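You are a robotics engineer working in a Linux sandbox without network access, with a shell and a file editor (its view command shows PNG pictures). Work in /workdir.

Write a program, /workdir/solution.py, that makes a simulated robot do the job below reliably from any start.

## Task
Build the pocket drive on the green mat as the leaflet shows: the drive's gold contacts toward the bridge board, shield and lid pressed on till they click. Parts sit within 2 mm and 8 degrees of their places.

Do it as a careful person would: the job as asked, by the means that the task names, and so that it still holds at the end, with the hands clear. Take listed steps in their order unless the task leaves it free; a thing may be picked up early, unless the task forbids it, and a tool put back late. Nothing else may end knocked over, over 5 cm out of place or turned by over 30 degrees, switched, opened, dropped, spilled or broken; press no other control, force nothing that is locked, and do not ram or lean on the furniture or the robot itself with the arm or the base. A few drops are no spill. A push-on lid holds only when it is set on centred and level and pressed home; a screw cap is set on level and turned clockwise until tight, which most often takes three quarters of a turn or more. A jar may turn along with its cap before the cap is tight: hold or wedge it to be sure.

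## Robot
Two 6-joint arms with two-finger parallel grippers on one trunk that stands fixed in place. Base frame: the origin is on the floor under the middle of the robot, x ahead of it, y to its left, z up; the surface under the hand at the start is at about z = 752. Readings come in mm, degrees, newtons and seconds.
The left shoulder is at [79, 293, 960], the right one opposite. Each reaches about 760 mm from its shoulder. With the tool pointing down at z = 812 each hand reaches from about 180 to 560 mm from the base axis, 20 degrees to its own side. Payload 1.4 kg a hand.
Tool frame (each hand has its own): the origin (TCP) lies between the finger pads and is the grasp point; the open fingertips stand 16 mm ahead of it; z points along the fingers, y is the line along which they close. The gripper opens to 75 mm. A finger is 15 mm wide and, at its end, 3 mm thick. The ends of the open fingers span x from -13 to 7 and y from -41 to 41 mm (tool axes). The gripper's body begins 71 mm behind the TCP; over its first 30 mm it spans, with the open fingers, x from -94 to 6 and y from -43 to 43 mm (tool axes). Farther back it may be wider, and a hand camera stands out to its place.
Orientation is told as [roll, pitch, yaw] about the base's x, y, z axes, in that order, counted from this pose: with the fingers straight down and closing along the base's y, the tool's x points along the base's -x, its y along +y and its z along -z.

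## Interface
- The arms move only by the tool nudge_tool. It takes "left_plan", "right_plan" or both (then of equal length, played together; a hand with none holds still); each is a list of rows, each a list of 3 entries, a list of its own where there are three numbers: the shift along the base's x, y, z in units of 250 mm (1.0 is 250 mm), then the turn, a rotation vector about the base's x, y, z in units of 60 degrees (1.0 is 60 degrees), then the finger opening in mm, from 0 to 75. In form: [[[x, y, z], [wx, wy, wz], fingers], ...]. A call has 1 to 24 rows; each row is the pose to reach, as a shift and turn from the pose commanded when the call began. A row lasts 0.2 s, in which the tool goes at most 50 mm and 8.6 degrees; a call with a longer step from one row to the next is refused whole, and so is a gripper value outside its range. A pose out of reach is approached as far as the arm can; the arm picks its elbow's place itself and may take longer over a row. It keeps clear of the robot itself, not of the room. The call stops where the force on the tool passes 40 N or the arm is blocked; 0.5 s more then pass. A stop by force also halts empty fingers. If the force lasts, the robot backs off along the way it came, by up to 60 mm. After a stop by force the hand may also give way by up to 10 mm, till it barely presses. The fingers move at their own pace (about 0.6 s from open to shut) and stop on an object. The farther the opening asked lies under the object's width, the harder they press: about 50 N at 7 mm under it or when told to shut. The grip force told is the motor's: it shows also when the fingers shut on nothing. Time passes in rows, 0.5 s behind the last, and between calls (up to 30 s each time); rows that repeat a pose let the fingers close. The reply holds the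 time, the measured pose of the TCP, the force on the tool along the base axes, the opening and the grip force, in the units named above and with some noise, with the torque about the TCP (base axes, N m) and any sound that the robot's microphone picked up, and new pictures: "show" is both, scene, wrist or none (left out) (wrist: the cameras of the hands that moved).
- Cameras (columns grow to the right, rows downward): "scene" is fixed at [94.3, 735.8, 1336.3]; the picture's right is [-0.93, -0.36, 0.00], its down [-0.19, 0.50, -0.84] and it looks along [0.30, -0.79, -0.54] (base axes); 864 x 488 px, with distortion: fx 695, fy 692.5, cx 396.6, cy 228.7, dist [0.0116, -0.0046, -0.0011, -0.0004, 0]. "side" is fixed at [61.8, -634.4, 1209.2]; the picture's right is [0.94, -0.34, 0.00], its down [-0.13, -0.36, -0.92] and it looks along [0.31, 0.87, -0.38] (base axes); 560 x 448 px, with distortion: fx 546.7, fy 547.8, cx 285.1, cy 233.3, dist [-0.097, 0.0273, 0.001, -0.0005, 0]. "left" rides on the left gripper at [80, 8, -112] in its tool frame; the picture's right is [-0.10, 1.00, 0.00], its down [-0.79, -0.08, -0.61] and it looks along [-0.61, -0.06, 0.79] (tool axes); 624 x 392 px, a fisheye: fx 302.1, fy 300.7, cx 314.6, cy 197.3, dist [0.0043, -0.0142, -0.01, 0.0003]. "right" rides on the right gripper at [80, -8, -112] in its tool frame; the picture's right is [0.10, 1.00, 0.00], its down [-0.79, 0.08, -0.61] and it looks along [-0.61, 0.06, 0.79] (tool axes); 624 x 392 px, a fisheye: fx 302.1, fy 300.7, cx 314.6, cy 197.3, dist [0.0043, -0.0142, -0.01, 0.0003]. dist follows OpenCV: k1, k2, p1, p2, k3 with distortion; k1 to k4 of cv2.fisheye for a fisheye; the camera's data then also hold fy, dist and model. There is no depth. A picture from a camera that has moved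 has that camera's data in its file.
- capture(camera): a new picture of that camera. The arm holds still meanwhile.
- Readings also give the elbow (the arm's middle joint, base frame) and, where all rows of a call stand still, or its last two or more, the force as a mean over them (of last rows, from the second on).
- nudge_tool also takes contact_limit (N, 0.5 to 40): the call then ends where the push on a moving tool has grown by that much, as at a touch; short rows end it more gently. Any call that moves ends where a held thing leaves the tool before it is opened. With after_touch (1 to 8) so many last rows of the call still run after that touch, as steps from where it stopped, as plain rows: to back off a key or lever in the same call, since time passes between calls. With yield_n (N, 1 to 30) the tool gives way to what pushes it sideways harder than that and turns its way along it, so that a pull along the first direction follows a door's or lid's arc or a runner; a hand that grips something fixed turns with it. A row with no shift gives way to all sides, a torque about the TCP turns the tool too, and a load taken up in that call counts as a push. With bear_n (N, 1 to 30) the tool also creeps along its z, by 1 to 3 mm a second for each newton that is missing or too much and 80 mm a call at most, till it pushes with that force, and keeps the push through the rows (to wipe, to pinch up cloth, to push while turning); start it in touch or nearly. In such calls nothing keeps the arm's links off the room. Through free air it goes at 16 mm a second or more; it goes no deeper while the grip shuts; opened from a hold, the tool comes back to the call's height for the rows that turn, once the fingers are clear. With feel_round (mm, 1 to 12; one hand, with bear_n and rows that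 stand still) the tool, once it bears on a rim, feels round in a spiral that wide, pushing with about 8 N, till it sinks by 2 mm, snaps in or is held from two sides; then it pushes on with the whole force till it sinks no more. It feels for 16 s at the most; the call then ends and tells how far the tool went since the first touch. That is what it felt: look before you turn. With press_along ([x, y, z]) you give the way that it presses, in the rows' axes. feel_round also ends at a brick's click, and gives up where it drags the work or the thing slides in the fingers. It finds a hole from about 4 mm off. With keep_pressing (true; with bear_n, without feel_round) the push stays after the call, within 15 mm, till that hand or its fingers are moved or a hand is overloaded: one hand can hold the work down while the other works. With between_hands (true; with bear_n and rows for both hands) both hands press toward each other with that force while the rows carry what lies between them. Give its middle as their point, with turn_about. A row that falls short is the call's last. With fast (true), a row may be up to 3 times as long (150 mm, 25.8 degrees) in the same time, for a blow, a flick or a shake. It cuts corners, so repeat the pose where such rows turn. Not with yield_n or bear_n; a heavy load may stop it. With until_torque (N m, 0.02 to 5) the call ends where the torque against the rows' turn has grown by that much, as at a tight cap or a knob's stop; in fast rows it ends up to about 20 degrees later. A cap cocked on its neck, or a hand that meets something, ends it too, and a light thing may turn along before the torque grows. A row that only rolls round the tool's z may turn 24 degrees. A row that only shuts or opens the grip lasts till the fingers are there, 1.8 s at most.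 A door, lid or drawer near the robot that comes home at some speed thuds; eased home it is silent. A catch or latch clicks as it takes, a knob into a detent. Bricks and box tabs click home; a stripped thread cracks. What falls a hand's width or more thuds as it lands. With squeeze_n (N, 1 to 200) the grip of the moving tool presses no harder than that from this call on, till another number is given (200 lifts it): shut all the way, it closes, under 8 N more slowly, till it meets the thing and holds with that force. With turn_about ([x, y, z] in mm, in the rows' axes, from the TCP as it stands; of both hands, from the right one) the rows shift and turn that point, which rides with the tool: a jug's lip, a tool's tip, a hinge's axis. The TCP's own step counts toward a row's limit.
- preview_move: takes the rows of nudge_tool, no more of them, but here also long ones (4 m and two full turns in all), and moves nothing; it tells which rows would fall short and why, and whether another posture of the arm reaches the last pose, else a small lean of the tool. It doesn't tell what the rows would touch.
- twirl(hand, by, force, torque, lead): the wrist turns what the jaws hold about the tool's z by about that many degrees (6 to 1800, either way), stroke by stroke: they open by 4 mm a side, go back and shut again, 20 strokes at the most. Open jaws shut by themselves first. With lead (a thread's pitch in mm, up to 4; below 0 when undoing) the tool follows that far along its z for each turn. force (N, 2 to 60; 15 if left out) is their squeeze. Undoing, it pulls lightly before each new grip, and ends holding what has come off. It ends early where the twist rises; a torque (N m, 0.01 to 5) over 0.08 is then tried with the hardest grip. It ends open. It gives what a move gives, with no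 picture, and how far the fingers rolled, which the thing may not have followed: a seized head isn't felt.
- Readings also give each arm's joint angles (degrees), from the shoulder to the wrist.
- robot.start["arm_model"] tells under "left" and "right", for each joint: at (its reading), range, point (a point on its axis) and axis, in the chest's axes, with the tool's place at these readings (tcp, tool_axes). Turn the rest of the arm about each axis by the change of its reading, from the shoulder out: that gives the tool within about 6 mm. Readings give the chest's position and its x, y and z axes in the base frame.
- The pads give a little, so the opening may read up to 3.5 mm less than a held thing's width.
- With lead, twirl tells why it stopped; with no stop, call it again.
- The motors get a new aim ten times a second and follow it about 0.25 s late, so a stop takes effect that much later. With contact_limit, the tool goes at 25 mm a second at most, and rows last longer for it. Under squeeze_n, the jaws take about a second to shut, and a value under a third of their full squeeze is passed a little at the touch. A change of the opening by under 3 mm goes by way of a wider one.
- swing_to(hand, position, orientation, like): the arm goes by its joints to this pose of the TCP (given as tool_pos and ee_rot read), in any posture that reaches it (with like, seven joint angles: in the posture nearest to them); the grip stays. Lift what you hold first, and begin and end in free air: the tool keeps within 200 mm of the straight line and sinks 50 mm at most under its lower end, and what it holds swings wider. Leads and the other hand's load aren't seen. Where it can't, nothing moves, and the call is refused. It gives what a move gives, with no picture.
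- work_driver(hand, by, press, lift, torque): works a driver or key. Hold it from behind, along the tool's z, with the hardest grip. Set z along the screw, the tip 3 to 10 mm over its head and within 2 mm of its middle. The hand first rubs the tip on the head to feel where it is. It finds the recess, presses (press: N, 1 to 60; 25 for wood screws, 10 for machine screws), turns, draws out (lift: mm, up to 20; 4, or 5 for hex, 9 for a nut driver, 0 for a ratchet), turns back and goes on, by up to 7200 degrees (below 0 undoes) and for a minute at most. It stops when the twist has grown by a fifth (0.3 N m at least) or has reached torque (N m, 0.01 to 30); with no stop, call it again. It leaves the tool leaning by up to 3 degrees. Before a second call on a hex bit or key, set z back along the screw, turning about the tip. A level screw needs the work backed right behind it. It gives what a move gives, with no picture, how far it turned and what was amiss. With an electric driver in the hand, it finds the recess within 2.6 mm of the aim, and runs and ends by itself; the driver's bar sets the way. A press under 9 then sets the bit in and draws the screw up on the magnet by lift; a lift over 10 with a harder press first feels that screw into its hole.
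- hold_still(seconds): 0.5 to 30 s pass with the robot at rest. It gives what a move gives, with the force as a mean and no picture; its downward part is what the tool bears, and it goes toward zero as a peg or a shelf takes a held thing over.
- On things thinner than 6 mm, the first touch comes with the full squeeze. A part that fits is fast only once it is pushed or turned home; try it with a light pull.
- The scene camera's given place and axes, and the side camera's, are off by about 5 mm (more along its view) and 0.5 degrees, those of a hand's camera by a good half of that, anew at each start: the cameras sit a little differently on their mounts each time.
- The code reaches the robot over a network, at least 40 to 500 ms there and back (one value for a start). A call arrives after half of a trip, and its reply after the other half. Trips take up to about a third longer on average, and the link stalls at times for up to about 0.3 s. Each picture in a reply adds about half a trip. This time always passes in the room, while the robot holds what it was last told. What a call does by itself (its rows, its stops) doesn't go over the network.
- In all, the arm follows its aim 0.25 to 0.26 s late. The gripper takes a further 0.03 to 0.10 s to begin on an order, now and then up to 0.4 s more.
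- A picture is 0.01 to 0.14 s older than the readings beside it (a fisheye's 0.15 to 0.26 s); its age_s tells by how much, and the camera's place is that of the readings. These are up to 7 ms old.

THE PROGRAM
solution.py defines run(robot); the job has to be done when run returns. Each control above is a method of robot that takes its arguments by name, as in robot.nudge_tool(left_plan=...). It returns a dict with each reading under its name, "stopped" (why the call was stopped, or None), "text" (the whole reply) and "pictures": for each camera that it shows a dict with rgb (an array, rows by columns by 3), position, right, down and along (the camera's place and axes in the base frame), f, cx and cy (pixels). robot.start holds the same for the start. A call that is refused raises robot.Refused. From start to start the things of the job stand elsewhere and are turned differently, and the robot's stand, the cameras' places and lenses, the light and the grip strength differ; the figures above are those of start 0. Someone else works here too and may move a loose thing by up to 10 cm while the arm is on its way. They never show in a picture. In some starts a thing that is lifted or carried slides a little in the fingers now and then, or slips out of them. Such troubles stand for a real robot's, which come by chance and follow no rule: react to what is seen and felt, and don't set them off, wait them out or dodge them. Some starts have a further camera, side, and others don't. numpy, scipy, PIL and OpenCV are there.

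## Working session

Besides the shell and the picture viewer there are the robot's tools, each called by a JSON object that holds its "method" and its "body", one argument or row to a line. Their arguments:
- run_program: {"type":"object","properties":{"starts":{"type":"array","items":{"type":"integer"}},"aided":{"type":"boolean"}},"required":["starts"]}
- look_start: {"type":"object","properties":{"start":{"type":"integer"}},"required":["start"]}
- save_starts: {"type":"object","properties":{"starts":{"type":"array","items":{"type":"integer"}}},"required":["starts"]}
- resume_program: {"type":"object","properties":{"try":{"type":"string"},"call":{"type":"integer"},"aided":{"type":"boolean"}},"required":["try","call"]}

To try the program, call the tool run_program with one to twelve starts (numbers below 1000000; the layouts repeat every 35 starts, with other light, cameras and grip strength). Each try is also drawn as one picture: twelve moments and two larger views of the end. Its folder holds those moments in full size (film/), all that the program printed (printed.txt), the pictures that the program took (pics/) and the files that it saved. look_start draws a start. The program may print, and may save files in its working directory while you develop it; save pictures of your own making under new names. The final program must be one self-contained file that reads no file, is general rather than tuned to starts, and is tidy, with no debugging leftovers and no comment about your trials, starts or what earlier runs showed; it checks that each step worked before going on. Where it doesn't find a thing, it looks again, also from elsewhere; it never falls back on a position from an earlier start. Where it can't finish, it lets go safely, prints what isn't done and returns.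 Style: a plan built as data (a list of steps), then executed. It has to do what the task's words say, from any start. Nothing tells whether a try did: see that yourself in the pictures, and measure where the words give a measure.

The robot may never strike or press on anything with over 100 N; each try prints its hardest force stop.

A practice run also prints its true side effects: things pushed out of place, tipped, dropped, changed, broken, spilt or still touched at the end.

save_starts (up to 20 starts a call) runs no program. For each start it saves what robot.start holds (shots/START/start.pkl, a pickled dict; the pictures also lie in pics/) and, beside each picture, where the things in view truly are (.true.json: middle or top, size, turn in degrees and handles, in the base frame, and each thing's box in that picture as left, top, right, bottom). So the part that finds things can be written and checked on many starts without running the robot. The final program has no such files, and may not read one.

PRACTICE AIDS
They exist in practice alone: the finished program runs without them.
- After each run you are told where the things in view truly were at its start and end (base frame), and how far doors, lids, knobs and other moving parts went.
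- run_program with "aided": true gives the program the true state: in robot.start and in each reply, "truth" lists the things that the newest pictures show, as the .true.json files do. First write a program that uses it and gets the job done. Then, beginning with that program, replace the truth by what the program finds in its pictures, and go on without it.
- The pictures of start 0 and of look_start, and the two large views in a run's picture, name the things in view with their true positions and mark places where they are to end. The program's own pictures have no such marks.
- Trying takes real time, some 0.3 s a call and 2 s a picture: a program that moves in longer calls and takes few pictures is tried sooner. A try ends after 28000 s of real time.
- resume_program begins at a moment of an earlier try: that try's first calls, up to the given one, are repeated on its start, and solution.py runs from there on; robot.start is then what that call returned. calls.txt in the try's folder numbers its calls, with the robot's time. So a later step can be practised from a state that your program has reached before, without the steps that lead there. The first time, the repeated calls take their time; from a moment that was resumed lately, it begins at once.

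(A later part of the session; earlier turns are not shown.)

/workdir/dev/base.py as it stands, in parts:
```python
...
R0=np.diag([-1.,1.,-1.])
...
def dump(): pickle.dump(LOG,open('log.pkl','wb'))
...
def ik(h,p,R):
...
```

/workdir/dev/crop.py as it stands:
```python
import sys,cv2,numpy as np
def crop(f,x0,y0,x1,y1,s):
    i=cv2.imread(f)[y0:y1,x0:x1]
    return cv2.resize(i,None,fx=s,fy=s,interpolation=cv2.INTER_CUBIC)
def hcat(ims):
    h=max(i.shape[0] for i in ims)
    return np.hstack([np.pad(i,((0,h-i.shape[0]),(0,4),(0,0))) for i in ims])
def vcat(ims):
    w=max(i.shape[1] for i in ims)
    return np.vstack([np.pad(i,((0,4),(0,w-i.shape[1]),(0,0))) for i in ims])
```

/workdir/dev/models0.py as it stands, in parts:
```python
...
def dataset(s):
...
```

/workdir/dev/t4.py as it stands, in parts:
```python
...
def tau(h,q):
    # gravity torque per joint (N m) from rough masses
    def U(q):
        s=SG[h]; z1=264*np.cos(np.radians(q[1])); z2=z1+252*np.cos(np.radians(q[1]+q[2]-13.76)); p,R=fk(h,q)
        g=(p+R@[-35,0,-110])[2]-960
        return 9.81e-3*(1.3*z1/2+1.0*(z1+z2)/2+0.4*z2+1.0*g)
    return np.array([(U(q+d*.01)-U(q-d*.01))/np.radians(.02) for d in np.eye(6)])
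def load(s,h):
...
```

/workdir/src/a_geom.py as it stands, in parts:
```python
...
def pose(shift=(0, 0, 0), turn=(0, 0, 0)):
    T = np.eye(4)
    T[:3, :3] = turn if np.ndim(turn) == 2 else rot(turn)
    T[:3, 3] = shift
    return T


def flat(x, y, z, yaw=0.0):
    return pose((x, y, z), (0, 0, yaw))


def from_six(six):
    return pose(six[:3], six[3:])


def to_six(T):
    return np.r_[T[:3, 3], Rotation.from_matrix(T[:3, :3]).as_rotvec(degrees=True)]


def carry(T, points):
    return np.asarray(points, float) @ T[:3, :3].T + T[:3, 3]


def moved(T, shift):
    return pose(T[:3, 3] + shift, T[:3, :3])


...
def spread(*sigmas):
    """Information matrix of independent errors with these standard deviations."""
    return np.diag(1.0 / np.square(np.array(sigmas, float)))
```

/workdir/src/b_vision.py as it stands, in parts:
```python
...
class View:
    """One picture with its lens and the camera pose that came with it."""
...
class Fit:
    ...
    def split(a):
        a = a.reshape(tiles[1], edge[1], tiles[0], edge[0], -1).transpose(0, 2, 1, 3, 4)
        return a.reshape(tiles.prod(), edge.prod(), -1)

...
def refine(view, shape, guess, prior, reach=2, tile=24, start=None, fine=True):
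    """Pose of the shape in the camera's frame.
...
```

View /workdir/view/s1.png

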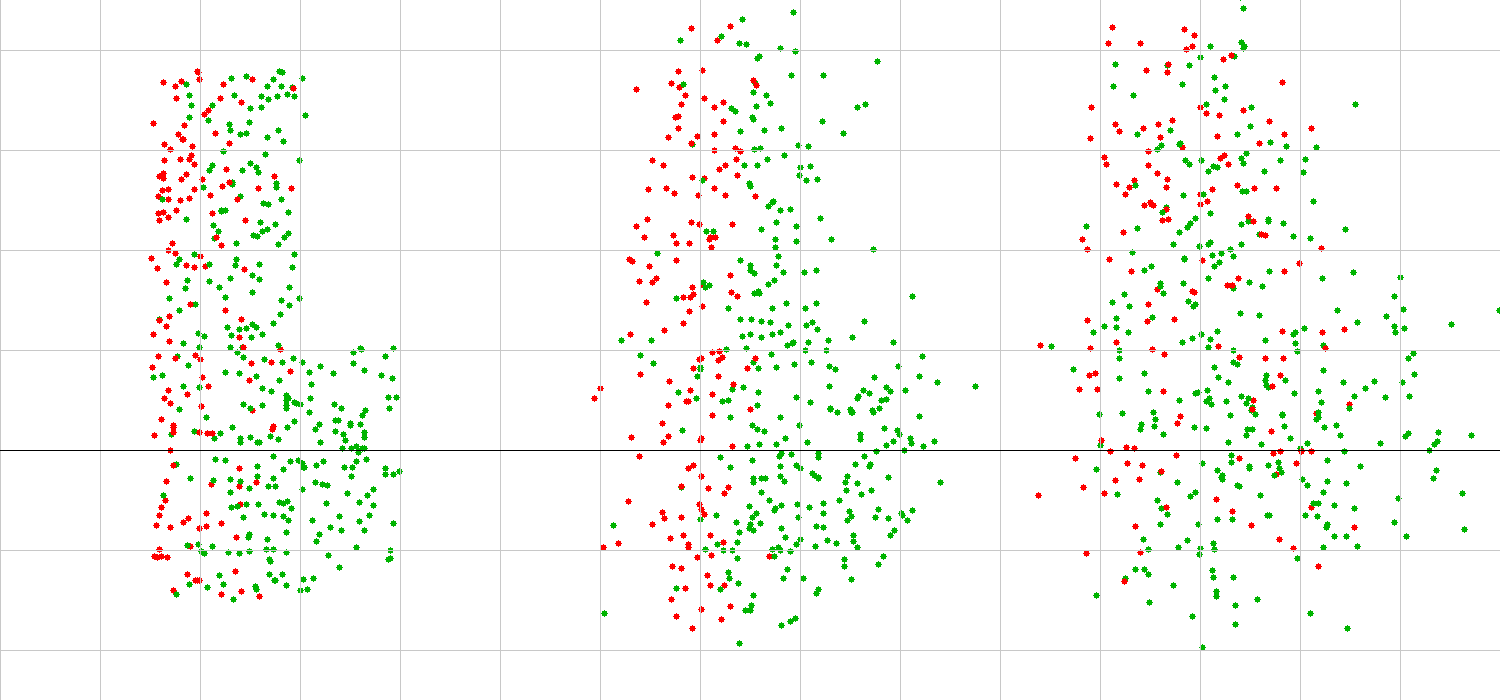

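```bash
cd /workdir/dev && cat > t18.py <<'E'
from lib import *
from base import rpy,R0
from scipy.optimize import differential_evolution as de
O=pickle.load(open('../runs/011_start0/prev.pkl','rb'))
G=np.array([pose(p,R)@pose((0,0,16),R0) for p,R,q,t in O]); ok=np.array(['every row' in o[3] for o in O]); Q=np.array([o[2] for o in O])
for z in (772,810,900):
    m=np.array([o[0][2]==z for o in O])
    def err(x):
        a=(G[m]@np.r_[x[:3],1])[:,0]-x[3]; b=(G[m]@np.r_[-80,8,128,1])[:,0]-x[4]; s=np.minimum(a,b)*np.where(ok[m],1,-1)
        return (1/(1+np.exp(np.clip(s/2,-40,40)))).sum()
    r=de(err,[(-50,150),(-50,50),(0,260),(100,300),(0,200)],seed=0,tol=1e-4); print(z,m.sum(),(~ok[m]).sum(),r.fun,r.x)
W=G@np.r_[44,0,182,1]; B=G@np.r_[94,0,100,1]; C=G@np.r_[-80,8,128,1]
for i in np.argsort(-W[:,0]*~ok)[:14]: print('bad',W[i,:3].round(),B[i,:3].round(),C[i,:3].round(),Q[i].round())
for i in np.argsort(W[:,0]+1e3*~ok)[:14]: print('ok ',W[i,:3].round(),B[i,:3].round(),C[i,:3].round(),Q[i].round())
E
python t18.py
```

```text
772 240 100 8.672273389566291 [ 42.88   0.71 230.26 238.99 119.89]
810 103 35 2.6120765683042793 [ 38.92  -2.7   69.28 230.27  93.47]
900 107 8 6.023660311445346 [ 10.44  50.     0.   125.96  22.74]
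bad [ 269. -107.  941.] [ 196. -139.  888.] [354. -78. 840.] [ 63.  53.  76.  53.  65. -94.]
bad [256. 364. 941.] [336. 359. 888.] [167. 378. 840.] [-18.   5. 157.  -5.  81. -20.]
bad [256. 253. 941.] [333. 272. 888.] [167. 240. 840.] [ 14.   4. 158.  -4. 101.  25.]
bad [255.  92. 941.] [330.  64. 888.] [174. 130. 840.] [ 47.  19. 138.   1. 101.  24.]
bad [253. 370. 959.] [271. 390. 867.] [157. 276. 939.] [-20.   8. 145.  41.  83.  27.]
bad [251.  40. 959.] [275.  52. 867.] [128. -14. 939.] [ 54.  26. 119.  38.  75.  80.]
bad [248.  82. 921.] [275.  78. 829.] [116. 107. 901.] [ 49.  29. 127.  36.  80.  41.]
bad [240. 298. 959.] [253. 274. 867.] [185. 420. 939.] [  1.   1. 152.  34. 103. -61.]
bad [238. 275. 941.] [318. 273. 888.] [149. 285. 840.] [  8.  -1. 163.  -7.  93.   6.]
bad [238. 153. 938.] [274. 119. 856.] [154. 245. 884.] [ 40.  14. 144.  22.  90.  -4.]
bad [236. 290. 921.] [258. 306. 829.] [123. 218. 901.] [  3.  12. 154.  25.  81.  38.]
bad [235. 301. 938.] [282. 319. 856.] [117. 265. 884.] [ -0.   4. 157.  19.  90.  20.]
bad [233.  66. 938.] [190.  41. 856.] [345. 121. 884.] [ 54.  23. 129.  27.  90. -97.]
bad [232.   3. 938.] [187. -17. 856.] [349.  46. 884.] [ 60.  32. 115.  33.  90. -96.]
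ok  [ 105. -164. 1049.] [  79. -172.  957.] [ 234. -127. 1029.] [ 85.  49.  58.  77. 105. -76.]
ok  [ 114.  -76. 1049.] [ 91. -90. 957.] [ 232.  -12. 1029.] [ 82.  28.  92.  66. 104. -66.]
ok  [ 121.  109. 1066.] [ 77.  85. 984.] [ 234.  162. 1012.] [ 72. -13. 135.  58.  90. -79.]
ok  [ 141.   94. 1069.] [ 221.   93. 1016.] [ 51. 103. 968.] [ 69. -11. 133.  49. 113.  66.]
ok  [ 151.  109. 1069.] [ 175.   33. 1016.] [132. 197. 968.] [ 64. -18. 139.  34.  87.  -8.]
ok  [ 154.   86. 1049.] [143.  61. 957.] [ 211.  207. 1029.] [ 66.  -1. 128.  63. 101. -45.]
ok  [ 158.  196. 1066.] [126. 158. 984.] [ 243.  287. 1012.] [ 47. -28. 144.  64.  90. -83.]
ok  [ 176. -138. 1066.] [ 163. -186.  984.] [ 217.  -21. 1012.] [ 75.  43.  63.  74.  90. -30.]
ok  [ 176.  152. 1069.] [ 247.  189. 1016.] [ 93. 117. 968.] [ 52. -18. 137.  56. 115.  79.]
ok  [ 178.   57. 1069.] [ 238.    4. 1016.] [117. 123. 968.] [ 64.  -4. 127.  33.  99.  20.]
ok  [ 181.  410. 1066.] [174. 459. 984.] [ 189.  286. 1012.] [-42. -22. 141.  62.  90.  55.]
ok  [ 181.  -38. 1066.] [142. -69. 984.] [ 282.   35. 1012.] [ 70.  21.  98.  61.  90. -70.]
ok  [ 183.   20. 1066.] [181. -30. 984.] [ 193.  143. 1012.] [ 66.  10. 112.  58.  90. -25.]
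ok  [ 184.  366. 1066.] [156. 407. 984.] [ 247.  258. 1012.] [-28. -29. 144.  65.  90.  96.]
```

```bash
cd /workdir/dev && cat > t18.py <<'E'
from lib import *
from base import rpy,R0
from scipy.optimize import differential_evolution as de
O=pickle.load(open('../runs/011_start0/prev.pkl','rb'))
G=np.array([pose(p,R)@pose((0,0,16),R0) for p,R,q,t in O]); ok=np.array(['every row' in o[3] for o in O]); Q=np.array([o[2] for o in O])
def clear(x):
    def d(p,r):
        P=G@np.r_[p,1]; return np.hypot(np.maximum(P[:,0]-x[0],0),np.maximum(np.maximum(P[:,2]-x[2],x[1]-P[:,2]),0))-r
    return np.array([d([x[3],0,x[4]],x[5]),d([x[6],0,x[7]],x[8]),d([-80,8,128],x[9])])
def err(x):
    s=clear(x).min(0)*np.where(ok,1,-1)
    return (np.where(ok,1,2)/(1+np.exp(np.clip(s/3,-40,40)))).sum()
r=de(err,[(100,200),(850,950),(880,1000),(0,100),(140,260),(30,130),(0,110),(60,140),(10,110),(5,90)],seed=0,tol=1e-4,maxiter=500); print(r.fun,r.x)
c=clear(r.x); m=c.min(0); print(np.sort(m[~ok])[::-1][:10],np.sort(m[ok])[:12],np.bincount(c.argmin(0)[~ok]))
for i in np.argsort(-np.where(ok,-99,m))[:5]: print(O[i][0].round(),Q[i].round(),c[:,i],O[i][3][40:150])
E
python t18.py
```

```text
35.59749286995883 [114.21 929.34 880.    38.68 143.96 130.    27.08  60.    85.52  15.33]
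[37.62 25.28 24.34 23.74 16.78 12.75  7.26  6.01  0.6  -1.57] [-24.94 -22.48 -19.57 -17.87 -16.84 -16.28  -5.8   -5.5   -2.94  -1.48  -1.32  -0.08] [135   8]
[209. 317. 900.] [-10. -43. 151.  49.  82. -17.] [40.08 37.62 72.37] : the arm would meet the robot's body; short by 53.0 mm and 8.0 degrees; no clear posture reaches the last pos
[286. 362. 772.] [-18.   5. 157.  -5.  81. -20.] [ 25.28 121.8   88.89] : the arm would meet the robot's body; short by 34.0 mm and 4.0 degrees; no clear posture reaches the last pos
[285. 260. 772.] [ 14.   4. 158.  -4. 101.  25.] [ 24.34 120.44  88.5 ] : the arm would meet the robot's body; short by 24.0 mm and 5.0 degrees; no clear posture reaches the last pos
[284.  81. 772.] [ 47.  19. 138.   1. 101.  24.] [ 23.74 119.17  92.51] : the arm would meet the robot's body; short by 18.0 mm and 5.0 degrees; no clear posture reaches the last pos
[ 241. -119.  772.] [ 63.  53.  76.  53.  65. -94.] [ 16.78  75.97 240.88] : the arm would meet the robot's body; short by 4.0 mm and 2.0 degrees; no clear posture reaches the last pose
```

```bash
cd /workdir/dev && cat > t18.py <<'E'
from lib import *
from base import rpy,R0
O=pickle.load(open('../runs/011_start0/prev.pkl','rb'))
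G=np.array([pose(p,R)@pose((0,0,16),R0) for p,R,q,t in O]); ok=np.array(['every row' in o[3] for o in O]); Q=np.array([o[2] for o in O])
for pts in ([(44,0,230,250),(-80,8,128,130),(94,0,100,200)],[(44,0,230,256),(-80,8,128,130),(94,0,100,200)],[(44,0,250,250),(44,0,150,240),(-80,8,128,125),(94,0,100,200)]):
    m=np.array([(G@np.r_[p[:3],1])[:,0]-p[3] for p in pts]).min(0); low=G[:,2,3]<850
    print(np.sort(m[~ok])[::-1][:8],(ok&low&(m<0)).sum(),(ok&low).sum())
E
python t18.py
```

```text
[ 11.46  -2.06  -3.84  -3.95  -6.53 -10.05 -12.27 -12.43] 32 208
[  5.46  -2.06  -3.95  -9.84  -9.87 -13.86 -16.05 -18.27] 45 208
[  7.55   2.94  -3.54  -3.95  -8.86 -10.58 -12.43 -13.06] 33 208
```

```bash
cd /workdir && cat > src/d_arm.py <<'E'


# ---------------------------------------------------------------- one arm

SHOULDER, UPPER_ARM, FOREARM, CRANK, WRIST_LINK = 20.0, 264.0, 252.24, 13.76, 74.0
WRIST = np.array([44.0, 0.0, 182.3])
TOOL = pose((0, 0, 16), np.diag([-1.0, 1.0, -1.0]))
LIMITS = np.array([[-100, 100], [-25, 118], [30, 170], [-88, 88], [30, 150], [-118, 118]], float)
# Points of the hand, and the least x at which they keep clear of the beam that carries the arms.
BEAM_GUARD = np.array([[44, 0, 230, 252], [-80, 0, 128, 130], [94, 0, 100, 200]], float)
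CARRY_HEIGHT = TABLE + 34.0

# What the readings may hide: joint zeros, joint scales, play that changes with posture, camera mount, arm base.
ZERO, SCALE, PLAY, MOUNT, BASE = slice(0, 6), slice(6, 12), slice(12, 18), slice(18, 24), slice(24, 27)
ERROR_SIGMAS = np.r_[1, 1.5, 1.5, 2.5, 2.5, 2.5, [0.3] * 6, 0.1, 0.1, 0.1, 0.15, 0.15, 0.15, 3, 3, 3, 0.4, 0.4, 0.4,
                     2, 2, 2]
MID_JOINTS = np.array([30.0, 35.0, 100.0, 45.0, 90.0, 0.0])


class Trouble(Exception):
    """A step did not go as it should."""


def turn_about(axis, degrees):
    c, s = math.cos(math.radians(degrees)), math.sin(math.radians(degrees))
    return np.array([[[1, 0, 0], [0, c, -s], [0, s, c]], [[c, 0, s], [0, 1, 0], [-s, 0, c]],
                     [[c, -s, 0], [s, c, 0], [0, 0, 1]]][axis])


def between(start, end, share):
    """A pose on the straight way from one pose to another."""
    turn = Rotation.from_matrix(end[:3, :3] @ start[:3, :3].T).as_rotvec(degrees=True)
    return pose(start[:3, 3] + share * (end[:3, 3] - start[:3, 3]), rot(share * turn) @ start[:3, :3])


def apart(a, b):
    """Distance and angle between two poses."""
    return norm(a[:3, 3] - b[:3, 3]), norm(to_six(inv(a) @ b)[3:])


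class Arm:
    """An arm, its camera and its gripper. `read` and `aim` are hand poses as the motors have them; `hand` is true."""

    def __init__(self, robot, name):
        self.robot, self.name, self.side = robot, name, 1 if name == "left" else -1
        self.base = np.array(robot.start["chest position"]).round() + (60, 300 * self.side, 0)
        self.errors = np.zeros(len(ERROR_SIGMAS))
        self.note(robot.start)
        self.aim, self.lag, self.opening = self.read, np.zeros(6), 75.0
        self.mount = inv(self.read) @ View(robot.start["pictures"][name]).told
        self.tips = inv(self.mount)
        self.held = None

    def note(self, reply):
        turn = Rotation.from_euler("xyz", reply[f"{self.name}_ee_rot"], degrees=True).as_matrix()
        self.read = pose(reply[f"{self.name}_tool_pos"], turn) @ flat(0, 0, -16)
        self.joints = self.inverse(self.read)
        self.width, self.force = reply[f"{self.name}_gripper_width"], np.array(reply[f"{self.name}_force"])
        self.reply = reply

    def forward(self, q):
        swing, pitch = turn_about(2, -self.side * q[0]), q[1] + q[2] + q[3]
        angles, links = np.radians([q[1], q[1] + q[2] - CRANK, pitch]), np.array([UPPER_ARM, FOREARM, WRIST_LINK])
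        turn = (swing @ turn_about(1, pitch - 180) @ turn_about(0, self.side * (q[4] - 90))
                @ turn_about(2, self.side * q[5]))
        wrist = self.base + swing @ (SHOULDER + links @ np.sin(angles), 0, links @ np.cos(angles))
        return pose(wrist - turn @ WRIST, turn)

    def inverse(self, hands):
        """Joint angles for any number of hand poses. Out of reach, the elbow's angle comes out too small."""
        turn = hands[..., :3, :3]
        x, y, z = np.moveaxis(hands[..., :3, 3] + turn @ WRIST - self.base, -1, 0)
        swing = np.arctan2(y, x)
        c, s = np.cos(swing)[..., None], np.sin(swing)[..., None]
        out, sideways = c * turn[..., 0, :] + s * turn[..., 1, :], c * turn[..., 1, :] - s * turn[..., 0, :]
        pitch = np.arctan2(out[..., 2], turn[..., 2, 2]) + np.pi
        reach, z = np.hypot(x, y) - SHOULDER - WRIST_LINK * np.sin(pitch), z - WRIST_LINK * np.cos(pitch)
        bend = np.arccos(np.clip((reach ** 2 + z ** 2 - UPPER_ARM ** 2 - FOREARM ** 2) / (2 * UPPER_ARM * FOREARM), -1, 1))
        lift = np.arctan2(reach, z) - np.arctan2(FOREARM * np.sin(bend), UPPER_ARM + FOREARM * np.cos(bend))
        elbow = bend + math.radians(CRANK)
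        return np.degrees(np.stack([-self.side * swing, lift, elbow, pitch - lift - elbow,
                                    np.pi / 2 - self.side * np.arcsin(np.clip(sideways[..., 2], -1, 1)),
                                    self.side * np.arctan2(sideways[..., 0], sideways[..., 1])], -1))

    @staticmethod
    def _slack(joints, errors):
        return errors[ZERO] + errors[PLAY] + errors[SCALE] * (joints - MID_JOINTS) / 60

    def camera_at(self, joints, errors):
        frame = self.forward(joints + self._slack(joints, errors))
        return moved(frame, errors[BASE]) @ self.mount @ from_six(errors[MOUNT])

    @property
    def camera(self):
        return self.camera_at(self.joints, self.errors)

    @property
    def hand(self):
        return self.camera @ self.tips

    def joints_for(self, hands):
        frames = hands @ inv(self.mount @ from_six(self.errors[MOUNT]) @ self.tips)
        frames[..., :3, 3] -= self.errors[BASE]
        true = self.inverse(frames)
        return true - self._slack(true - self._slack(true, self.errors), self.errors)

    def room(self, hands):
        """How far true hand poses are from the arm's limits, in about degrees; below 0 they cannot be reached."""
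        joints = self.joints_for(hands)
        ahead = hands[..., 0, :3] @ BEAM_GUARD[:, :3].T + hands[..., 0, 3:] - BEAM_GUARD[:, 3]
        return np.minimum(np.minimum(joints - LIMITS[:, 0], LIMITS[:, 1] - joints).min(-1), ahead.min(-1))

    def command_for(self, hand):
        """The aim at which the hand, on its way down, comes to rest in this true pose."""
        frame = self.forward(self.joints_for(hand))
        return pose(frame[:3, 3] - self.lag[:3], rot(-self.lag[3:]) @ frame[:3, :3])

    def miss(self):
        return np.r_[self.read[:3, 3] - self.aim[:3, 3], to_six(self.read @ inv(self.aim))[3:]]

    def line(self, start, end, rows=1, stride=40.0):
        distance, angle = apart(start, end)
        rows = max(rows, int(distance / stride) + 1, int(angle / 7) + 1)
        return [between(start, end, (i + 1) / rows) for i in range(rows)]

    def arc(self, start, end):
        """A way that swings round the shoulder and turns each wrist joint evenly, so that none meets its limit."""
        ends = self.inverse(np.array([start, end]))
        wrists = [carry(T, WRIST) - self.base for T in (start, end)]
        count = 12 + int(np.abs(ends[1] - ends[0]).max())
        way = []
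        for share in np.linspace(0, 1, count):
            frame = self.forward(ends[0] + share * (ends[1] - ends[0]))
            wrist = carry(frame, WRIST) - self.base
            wrist[:2] *= np.interp(share, (0, 1), [norm(w[:2]) for w in wrists]) / norm(wrist[:2])
            frame[:2, 3] = (self.base + wrist - frame[:3, :3] @ WRIST)[:2]
            frame[2, 3] = np.interp(share, (0, 1), (start[2, 3], end[2, 3]))
            way.append(frame)
        kept = [start]
        for this, following in zip(way[1:], way[2:]):
            distance, angle = apart(kept[-1], following)
            if distance > 42 or angle > 8:
                kept.append(this)
        return kept[1:] + [end]

    def rows(self, aims, openings):
        start = self.aim @ TOOL
        return [[((tool[:3, 3] - start[:3, 3]) / 250).tolist(), (to_six(tool @ inv(start))[3:] / 60).tolist(), float(gap)]
                for tool, gap in zip((aim @ TOOL for aim in aims), openings)]

    def play(self, aims, opening=None, look=False, **options):
        """Sends the hand through these aims, with one opening for all or one each. Tells whether all were played."""
        openings = list(np.broadcast_to(self.opening if opening is None else opening, len(aims)))
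        aims, openings = list(aims) + aims[-1:] * look, openings + openings[-1:] * look
        while aims:
            count = len(aims) if len(aims) <= 24 else min(24, len(aims) - 4)
            show = {"show": "wrist"} if look and count == len(aims) else {}
            reply = self.robot.nudge_tool(**{f"{self.name}_plan": self.rows(aims[:count], openings[:count])},
                                          **show, **options)
            self.note(reply)
            self.aim, self.opening = aims[count - 1], openings[count - 1]
            if reply["stopped"] or "out of reach" in reply["text"]:
                self.aim, self.lag = self.read, np.zeros(6)
                return False
            aims, openings = aims[count:], openings[count:]
        return True

    def must_play(self, aims, opening=None, look=False, **options):
        if not self.play(aims, opening, look, **options):
            raise Trouble(f"the {self.name} arm stopped: {self.reply['stopped'] or 'out of reach'}")

    def can_reach(self, *hands):
        aims = [self.aim]
        for hand in hands:
            aims += [self.command_for(hand)]
        way = [T for a, b in zip(aims, aims[1:]) for T in self.arc(a, b)[::-6][::-1]]
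        reply = self.robot.preview_move(**{f"{self.name}_plan": self.rows(way[-24:], [self.opening] * 24)})
        return "fall short" not in reply["text"]

    def learn_lag(self):
        self.lag += 0.6 * (self.miss() - self.lag)

    def travel(self, hand, opening=None, look=False, clearance=0.0):
        """Goes up to a safe height, over to a true hand pose, and down to it."""
        goal = self.command_for(hand)
        safe = CARRY_HEIGHT + clearance + self.read[2, 3] - self.hand[2, 3]
        start = moved(self.aim, (0, 0, max(0.0, safe - self.aim[2, 3])))
        above = moved(goal, (0, 0, max(3.0, CARRY_HEIGHT + clearance - hand[2, 3])))
        rise = self.line(self.aim, start) if start[2, 3] > self.aim[2, 3] + 1 else []
        way = self.arc(start, above) + [above] + self.line(above, goal, stride=20)
        openings = [self.opening] * len(rise) + [self.opening if opening is None else opening] * len(way)
        self.must_play(rise + way, openings, look)
        self.learn_lag()

    def settle(self, hand, tolerance=0.8, opening=None, hop=4.0, look=False):
        """Comes down to a true hand pose nearby, and again until the readings show it within the tolerance."""
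        for attempt in range(6):
            goal = self.command_for(hand)
            above = moved(goal, (0, 0, max(hop, self.aim[2, 3] - goal[2, 3])))
            self.must_play(self.line(self.aim, above) + [above] + self.line(above, goal, stride=12), opening, look)
            error = np.abs(self.hand[:3, 3] - hand[:3, 3]).max()
            if self.miss()[2] - self.lag[2] > 3:
                raise Trouble(f"the {self.name} hand met something on its way down")
            self.learn_lag()
            if look or error < tolerance * (1 + attempt / 5):
                return

    def rise(self, height, opening=None, look=False):
        self.must_play(self.line(self.aim, moved(self.aim, (0, 0, height)), rows=2, stride=20), opening, look)
E
cat > dev/t19.py <<'E'
from models1 import *
for s in map(int,sys.argv[1:]):
    R=pickle.load(open(f'fit_{s}.pkl','rb')); out=[]
    for h,v,l in dataset(s):
        r=[r for r in R if np.allclose(r['told'],v.told)]
        if not r: continue
        r=r[0]; f=refine(v,CASE.shape,r['T'],spread(20,20,10,5,5,10),reach=2)
        if f is None: continue
        r.update(T=f.T,info=f.info,misfit=f.misfit,seen=f.seen); out.append(r)
    pickle.dump(out,open(f'fit2_{s}.pkl','wb')); print(s,np.percentile([r['misfit'] for r in out],[10,50,90]),np.median([np.sqrt(np.diag(inv(r['info']))) for r in out],0))
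E
cd dev; python t19.py 0 14 & python t19.py 19 31; wait; python -c "
import pickle
s=pickle.load(open('../shots/0/start.pkl','rb'))
print({k:v for k,v in s['pictures']['left'].items() if k!='rgb'}); print([k for k in s])
l=pickle.load(open('../runs/006_start7/log.pkl','rb')); print(l[12]['rep']['text'][:900])"
```

```text
0 [0.2  0.28 0.33] [0.04 0.05 0.1  0.14 0.13 0.05]
14 [0.14 0.21 0.32] [0.09 0.1  0.22 0.12 0.14 0.08]
19 [0.2  0.25 0.34] [0.04 0.04 0.1  0.13 0.11 0.05]
31 [0.19 0.24 0.32] [0.04 0.04 0.1  0.14 0.11 0.05]
{'position': array([ 268.7,  194.7, 1077.3]), 'right': array([ 0.1031,  0.9946, -0.0033]), 'down': array([ 0.7858, -0.0793,  0.6133]), 'along': array([ 0.6098, -0.0658, -0.7899]), 'f': 302.1, 'cx': 314.6, 'cy': 197.3, 'fy': 300.7, 'dist': array([ 0.0043, -0.0142, -0.01  ,  0.0003]), 'model': 'fisheye', 'age_s': 0.202}
['stopped', 'text', 'clock', 'left_tool_pos', 'left_ee_rot', 'left_force', 'left_torque', 'left_gripper_width', 'left_grip_force', 'left_joint angles', 'left_elbow', 'right_tool_pos', 'right_ee_rot', 'right_force', 'right_torque', 'right_gripper_width', 'right_grip_force', 'right_joint angles', 'right_elbow', 'chest position', 'chest axes', 'pictures', 'arm_model']
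clock: 28.1
left_tool_pos: [302.6, 382.5, 965.3]
left_ee_rot: [-0.2, 0.0, 0.0]
left_force: [-1.0, 0.3, -0.9]
left_torque: [0.02, 0.03, 0.01]
left_gripper_width: 75.0
left_grip_force: 0.2
left_joint angles: [-16.2, 5.9, 0.0, 101.8, 72.5, 89.8, -16.2]
left_elbow: [105.2, 311.1, 1221.7]
right_tool_pos: [328.1, 28.7, 823.0]
right_ee_rot: [0.2, 0.0, -0.3]
right_force: [-3.4, -3.1, -1.0]
right_torque: [-0.01, 0.0, -0.04]
right_gripper_width: 74.9
right_grip_force: 0.0
right_joint angles: [46.4, 46.9, 0.0, 74.8, 58.3, 89.9, 46.7]
right_elbow: [206.2, -146.6, 1140.6]
right joints allow a turn about the tool's z of: [70.0, -170.0]
chest position: [-0.1, -0.0, 960.1]
chest axes: [[1.0, 0.0, 0.0], [0.0, 1.0, 0.0], [0.0, 0.0, 1.0]]
```

```bash
cd /workdir/dev && cat > t20.py <<'E'
from lib import *
from scipy.optimize import minimize
class Fake: pass
def prep(s,h):
    R=[r for r in pickle.load(open(f'fit2_{s}.pkl','rb')) if r['h']==h and r['seen']>.75 and r['misfit']<.42]
    R=[r for r in R if np.allclose(r['C'],R[-1]['C'])]
    rb=Fake(); rb.start=pickle.load(open(f'../shots/{s}/start.pkl','rb')); a=Arm(rb,h)
    for r in R: a.note(r['rep']); r['q']=a.joints
    def pred(x,r): return inv(a.camera_at(r['q'],x[:27]))@r['C']@flat(*x[27:])
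    x=np.zeros(31)
    for it in range(3):
        Js=[];rs=[]
        for r in R:
            T=inv(pred(x,r)); Js.append(np.array([to_six(T@pred(x+d*1e-3,r))/1e-3 for d in np.eye(31)]).T); rs.append(to_six(T@r['T']))
        S=np.r_[ERROR_SIGMAS,.3,.3,.1,.3]; S[PLAY]=1e-3; J=np.vstack(Js)/.4; x0=x
        x=x+np.linalg.solve(J.T@J+np.diag(S**-2),J.T@np.hstack(rs)/.4-x/S**2)
    return [(r['q'],J,e+J@x0,inv(r['info'])) for r,J,e in zip(R,Js,rs)]
D=[prep(s,h) for s in (0,14,19,31) for h in ('left','right')]
def run(p,show=False):
    p=np.exp(p); nll=0; E=[]
    for d in D:
        S=np.r_[p[0],p[1],p[1],p[2],p[2],p[2],[p[3]]*3,[p[4]]*3,[p[5]]*3,[p[6]]*3,[p[7]]*3,[p[8]]*3,[p[9]]*3,.3,.3,.1,.3]
        x=np.zeros(31); P=np.diag(S**2); last=d[0][0]
        for n,(q,J,z,C) in enumerate(d):
            k=np.ones(31); k[PLAY]=np.exp(-p[13]-abs(q-last).mean()/p[10]); last=q
            x=x*k; P=P*np.outer(k,k)+np.diag((1-k*k)*S**2)
            Rm=C*p[11]+np.diag(np.square([p[12]]*2+[p[14]]+[p[15]]*2+[.02])); V=J@P@J.T+Rm; e=z-J@x; m=e@np.linalg.solve(V,e)
            nll+=7*np.log(1+m/8)+.5*np.linalg.slogdet(V)[1]; K=P@J.T@inv(V); x=x+K@e; P=P-K@J@P; E.append(np.r_[n,e,m])
    if show:
        E=np.array(E)
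        for a,b in ((1,2),(2,4),(4,8),(8,40)): m=(E[:,0]>=a)&(E[:,0]<b); print(a,b,np.sqrt((E[m,1:7]**2).mean(0)),np.percentile(E[m,7],[50,90,100]))
    return nll
p0=np.log([1,1.5,2.5,.3,.3,.1,.15,3,.4,2,30,1,.1,.2,.1,.1]); print(run(p0,1))
r=minimize(lambda p:run(p)+((p-p0)**2).sum()/2,p0,method='L-BFGS-B',options=dict(maxiter=25)); print(run(r.x,1))
print(dict(zip('z1 z23 z456 sc123 sc456 pl123 pl456 mnt mrot base corr kinfo lat decay depth tilt'.split(),np.exp(r.x).round(2).tolist())))
E
python t20.py
```

```text
1 2 [ 8.13 10.07 11.46  5.31  4.7   5.07] [  17.94  600.39 1551.75]
2 4 [ 8.23 11.32  7.89  2.38  1.    0.67] [  10.04  673.06 2714.89]
4 8 [4.6  2.55 2.18 0.55 0.65 0.28] [  8.14  64.64 162.26]
8 40 [1.46 2.07 1.32 0.71 0.33 0.36] [  6.35  49.68 240.98]
502.30447845437783
1 2 [14.11  5.92 10.09  3.02  2.6   3.62] [ 45.15 307.8  761.54]
2 4 [6.28 6.35 3.23 0.75 0.93 0.25] [  8.54 143.07 216.63]
4 8 [2.86 1.82 1.25 0.38 0.34 0.25] [ 4.78 21.72 89.44]
8 40 [1.2  1.61 0.98 0.66 0.27 0.22] [ 4.13 12.9  68.78]
260.00175853877556
{'z1': 0.23, 'z23': 0.9, 'z456': 1.45, 'sc123': 0.08, 'sc456': 0.07, 'pl123': 0.14, 'pl456': 0.02, 'mnt': 1.87, 'mrot': 0.09, 'base': 2.31, 'corr': 45.48, 'kinfo': 4.56, 'lat': 0.58, 'decay': 0.17, 'depth': 0.15, 'tilt': 0.04}
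```

```bash
cd /workdir/dev && python - <<'E'
exec(open('t20.py').read().split('def run(')[0])
for (s,h),d in zip([(s,h) for s in (0,14,19,31) for h in ('left','right')],D):
    R=[r for r in pickle.load(open(f'fit2_{s}.pkl','rb')) if r['h']==h and r['seen']>.75 and r['misfit']<.42]
    R=[r for r in R if np.allclose(r['C'],R[-1]['C'])]
    S=np.r_[ERROR_SIGMAS,.3,.3,.1,.3]; S[PLAY]=1e-3; w=np.ones(len(d))
    for it in range(6):
        J=np.vstack([x[1]*k for x,k in zip(d,w)])/.4; z=np.hstack([x[2]*k for x,k in zip(d,w)])/.4
        x=np.linalg.solve(J.T@J+np.diag(S**-2),J.T@z); E=np.array([o[2]-o[1]@x for o in d]); w=1/np.sqrt(1+(E**2).sum(1)/2)
    print(s,h,len(d),1.48*np.median(abs(E),0))
    for i in np.flatnonzero(norm(E,axis=1)>2.5): print('    ',i,E[i],'%.2f %.2f'%(R[i]['misfit'],R[i]['seen']),d[i][0].round(),norm(R[i]['T'][:3,3]).round())
E
```

```text
0 left 26 [0.53 0.88 0.44 0.39 0.35 0.16]
     1 [-0.74 -0.31 -1.42 -4.45  4.23 -0.58] 0.35 1.00 [ 48.  56.  61.  63.  90. -33.] 180.0
     23 [-0.39  0.56 -1.97 -6.77 -0.04 -0.02] 0.34 0.93 [ 50.  54.  67.  58.  90. -54.] 171.0
0 right 26 [0.88 0.63 0.38 0.28 0.36 0.22]
14 left 11 [0.76 0.71 0.93 0.22 0.46 0.25]
     1 [-11.99 -15.73   8.95  -2.84   2.62   0.17] 0.15 0.79 [ 46.  67.  42.  75.  91. -35.] 216.0
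     2 [2.52 1.85 1.   0.3  0.07 0.29] 0.14 1.00 [38. 43. 68. 69. 90. -9.] 285.0
14 right 14 [0.79 0.69 0.22 0.15 0.29 0.2 ]
     0 [  8.83 -18.28  -0.64   0.17  -0.22   0.48] 0.27 0.81 [39. 49. 75. 56. 90. 96.] 184.0
19 left 26 [0.45 0.95 0.46 0.45 0.22 0.13]
19 right 26 [1.27 0.39 0.36 0.22 0.25 0.2 ]
31 left 23 [0.94 0.74 0.62 0.55 0.47 0.21]
     0 [ -0.7  -13.44  10.55  21.03   6.52   9.77] 0.38 1.00 [ 75.  12. 110.  51. 113.  71.] 308.0
     2 [ 1.66 -2.06 -0.33  0.06  0.37  0.06] 0.19 1.00 [53. 35. 82. 64. 90.  6.] 247.0
31 right 26 [0.38 0.62 0.46 0.56 0.3  0.16]
     12 [ 0.25 -2.43  0.53  0.28 -0.31 -0.09] 0.20 1.00 [ 54.  15. 111.  46.  88. -76.] 263.0
```

```bash
cd /workdir/dev && cat > t21.py <<'E'
exec(open('t20.py').read().split('def run(')[0])
from t4 import tau
from base import ik
out=[]
for (s,h),d in zip([(s,h) for s in (0,14,19,31) for h in ('left','right')],D):
    R=[r for r in pickle.load(open(f'fit2_{s}.pkl','rb')) if r['h']==h and r['seen']>.75 and r['misfit']<.42]
    R=[r for r in R if np.allclose(r['C'],R[-1]['C'])]
    S=np.r_[ERROR_SIGMAS,.3,.3,.1,.3]; S[PLAY]=1e-3; w=np.ones(len(d))
    for it in range(6):
        J=np.vstack([x[1]*k for x,k in zip(d,w)])/.4; z=np.hstack([x[2]*k for x,k in zip(d,w)])/.4
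        x=np.linalg.solve(J.T@J+np.diag(S**-2),J.T@z); E=np.array([o[2]-o[1]@x for o in d]); w=1/np.sqrt(1+(E**2).sum(1)/2)
    out.append([dict(q=o[0],J=o[1],z=o[2],C=o[3],tau=tau(h,o[0]),lag=ik(h,r['cmd_p'],r['cmd_R'])-o[0],h=h,T=r['T']) for o,r,e in zip(d,R,E) if norm(e)<4])
pickle.dump(out,open('lin.pkl','wb'))
E
python t21.py; cat > t22.py <<'E'
from lib import *
from scipy.optimize import minimize
D=pickle.load(open('lin.pkl','rb'))
def feats(o):
    J=o['J']; Z=J[:,:6]; q=np.radians(o['q']); t=o['tau']
    return dict(zero=Z,mnt=J[:,18:21],mrot=J[:,21:24],base=J[:,24:27],sc123=J[:,6:9],sc456=J[:,9:12],
      sag23=(Z*t)[:,1:3],sag45=(Z*t)[:,3:5],sgn4=(Z*np.tanh(t/.05))[:,3:4],sgn5=(Z*np.tanh(t/.05))[:,4:5],sgn6=(Z*np.tanh(t/.02))[:,5:],
      lag1=(Z*np.clip(o['lag']/.1,-1,1))[:,:1],lag456=(Z*np.clip(o['lag']/.1,-1,1))[:,3:],
      sin1=np.hstack([Z*np.sin(q),Z*np.cos(q)]),sin2=np.hstack([Z*np.sin(2*q),Z*np.cos(2*q)]),
      q6tilt=np.hstack([Z[:,3:5]*np.sin(q[5]),Z[:,3:5]*np.cos(q[5])]),q1tilt=np.hstack([Z[:,3:5]*np.sin(q[0]),Z[:,3:5]*np.cos(q[0])]),
      obj=J[:,27:])
F=[[feats(o) for o in d] for d in D]; keys=list(F[0][0])
G=[]
for d,f in zip(D,F):
    n=len(d); K={k:(lambda A:A@A.T)(np.vstack([x[k] for x in f])) for k in keys}
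    from scipy.linalg import block_diag as bd
    for j in range(6): K['w%d'%(j+1)]=bd(*[np.outer(o['J'][:,j],o['J'][:,j]) for o in d])
    K['info']=bd(*[o['C'] for o in d]); K['lat']=np.diag([1,1,0,0,0,0.]*n); K['dep']=np.diag([0,0,1,0,0,0.]*n); K['tilt']=np.diag([0,0,0,1,1,0.]*n)
    G.append((np.array(list(K.values())),np.hstack([o['z'] for o in d])))
names=list(K)
def nll(p):
    s=np.exp(2*p); f=0; g=np.zeros(len(p))
    for K,z in G:
        V=np.tensordot(s,K,1); Vi=inv(V); a=Vi@z; f+=.5*(z@a+np.linalg.slogdet(V)[1]); g+=s*np.tensordot(K,Vi-np.outer(a,a),2)
    return f,g
r=minimize(nll,np.full(len(names),-1.),jac=True,method='L-BFGS-B',bounds=[(-6,2)]*len(names)); print(r.fun,dict(zip(names,np.exp(r.x).round(2).tolist())))
s=dict(zip(names,np.exp(2*r.x)))
for (K,z),f in zip(G,F):
    a=np.linalg.solve(np.tensordot(np.exp(2*r.x),K,1),z); print({k:(s[k]*np.vstack([x[k] for x in f]).T@a).round(2).tolist() for k in ('sag45','sgn4','sgn5','sgn6','lag1','lag456','q6tilt')})
E
python t22.py
```

```text
-342.5410357052838 {'zero': 1.51, 'mnt': 3.01, 'mrot': 0.16, 'base': 6.09, 'sc123': 0.01, 'sc456': 0.03, 'sag23': 0.02, 'sag45': 0.74, 'sgn4': 0.02, 'sgn5': 0.0, 'sgn6': 0.0, 'lag1': 0.05, 'lag456': 0.03, 'sin1': 0.04, 'sin2': 0.1, 'q6tilt': 0.04, 'q1tilt': 0.14, 'obj': 0.44, 'w1': 0.12, 'w2': 0.08, 'w3': 0.0, 'w4': 0.05, 'w5': 0.1, 'w6': 0.08, 'info': 1.01, 'lat': 0.02, 'dep': 0.35, 'tilt': 0.08}
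{'sag45': [-0.61, -0.06], 'sgn4': [-0.0], 'sgn5': [-0.0], 'sgn6': [0.0], 'lag1': [-0.06], 'lag456': [-0.01, 0.01, -0.02], 'q6tilt': [0.02, -0.01, -0.0, -0.04]}
{'sag45': [-0.54, -0.09], 'sgn4': [-0.0], 'sgn5': [-0.0], 'sgn6': [0.0], 'lag1': [-0.03], 'lag456': [-0.01, -0.03, -0.02], 'q6tilt': [-0.0, -0.01, 0.02, -0.02]}
{'sag45': [-1.15, -0.05], 'sgn4': [-0.01], 'sgn5': [-0.0], 'sgn6': [-0.0], 'lag1': [0.02], 'lag456': [0.03, 0.0, -0.01], 'q6tilt': [-0.02, 0.01, -0.01, 0.0]}
{'sag45': [-0.34, -0.34], 'sgn4': [-0.01], 'sgn5': [-0.0], 'sgn6': [0.0], 'lag1': [-0.06], 'lag456': [-0.03, -0.02, -0.03], 'q6tilt': [0.0, -0.03, -0.02, 0.01]}
{'sag45': [-0.38, -0.0], 'sgn4': [-0.01], 'sgn5': [-0.0], 'sgn6': [0.0], 'lag1': [-0.03], 'lag456': [-0.02, -0.01, -0.0], 'q6tilt': [-0.0, -0.02, -0.03, -0.01]}
{'sag45': [-0.54, -0.95], 'sgn4': [-0.01], 'sgn5': [-0.0], 'sgn6': [0.0], 'lag1': [-0.02], 'lag456': [-0.02, -0.03, -0.03], 'q6tilt': [0.02, 0.02, 0.02, -0.0]}
{'sag45': [-1.02, -0.56], 'sgn4': [0.01], 'sgn5': [-0.0], 'sgn6': [0.0], 'lag1': [-0.05], 'lag456': [-0.0, 0.02, 0.03], 'q6tilt': [0.02, 0.01, -0.01, -0.01]}
{'sag45': [-0.96, 0.41], 'sgn4': [0.0], 'sgn5': [0.0], 'sgn6': [0.0], 'lag1': [-0.01], 'lag456': [-0.01, -0.0, -0.02], 'q6tilt': [0.02, -0.04, -0.02, -0.02]}
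```

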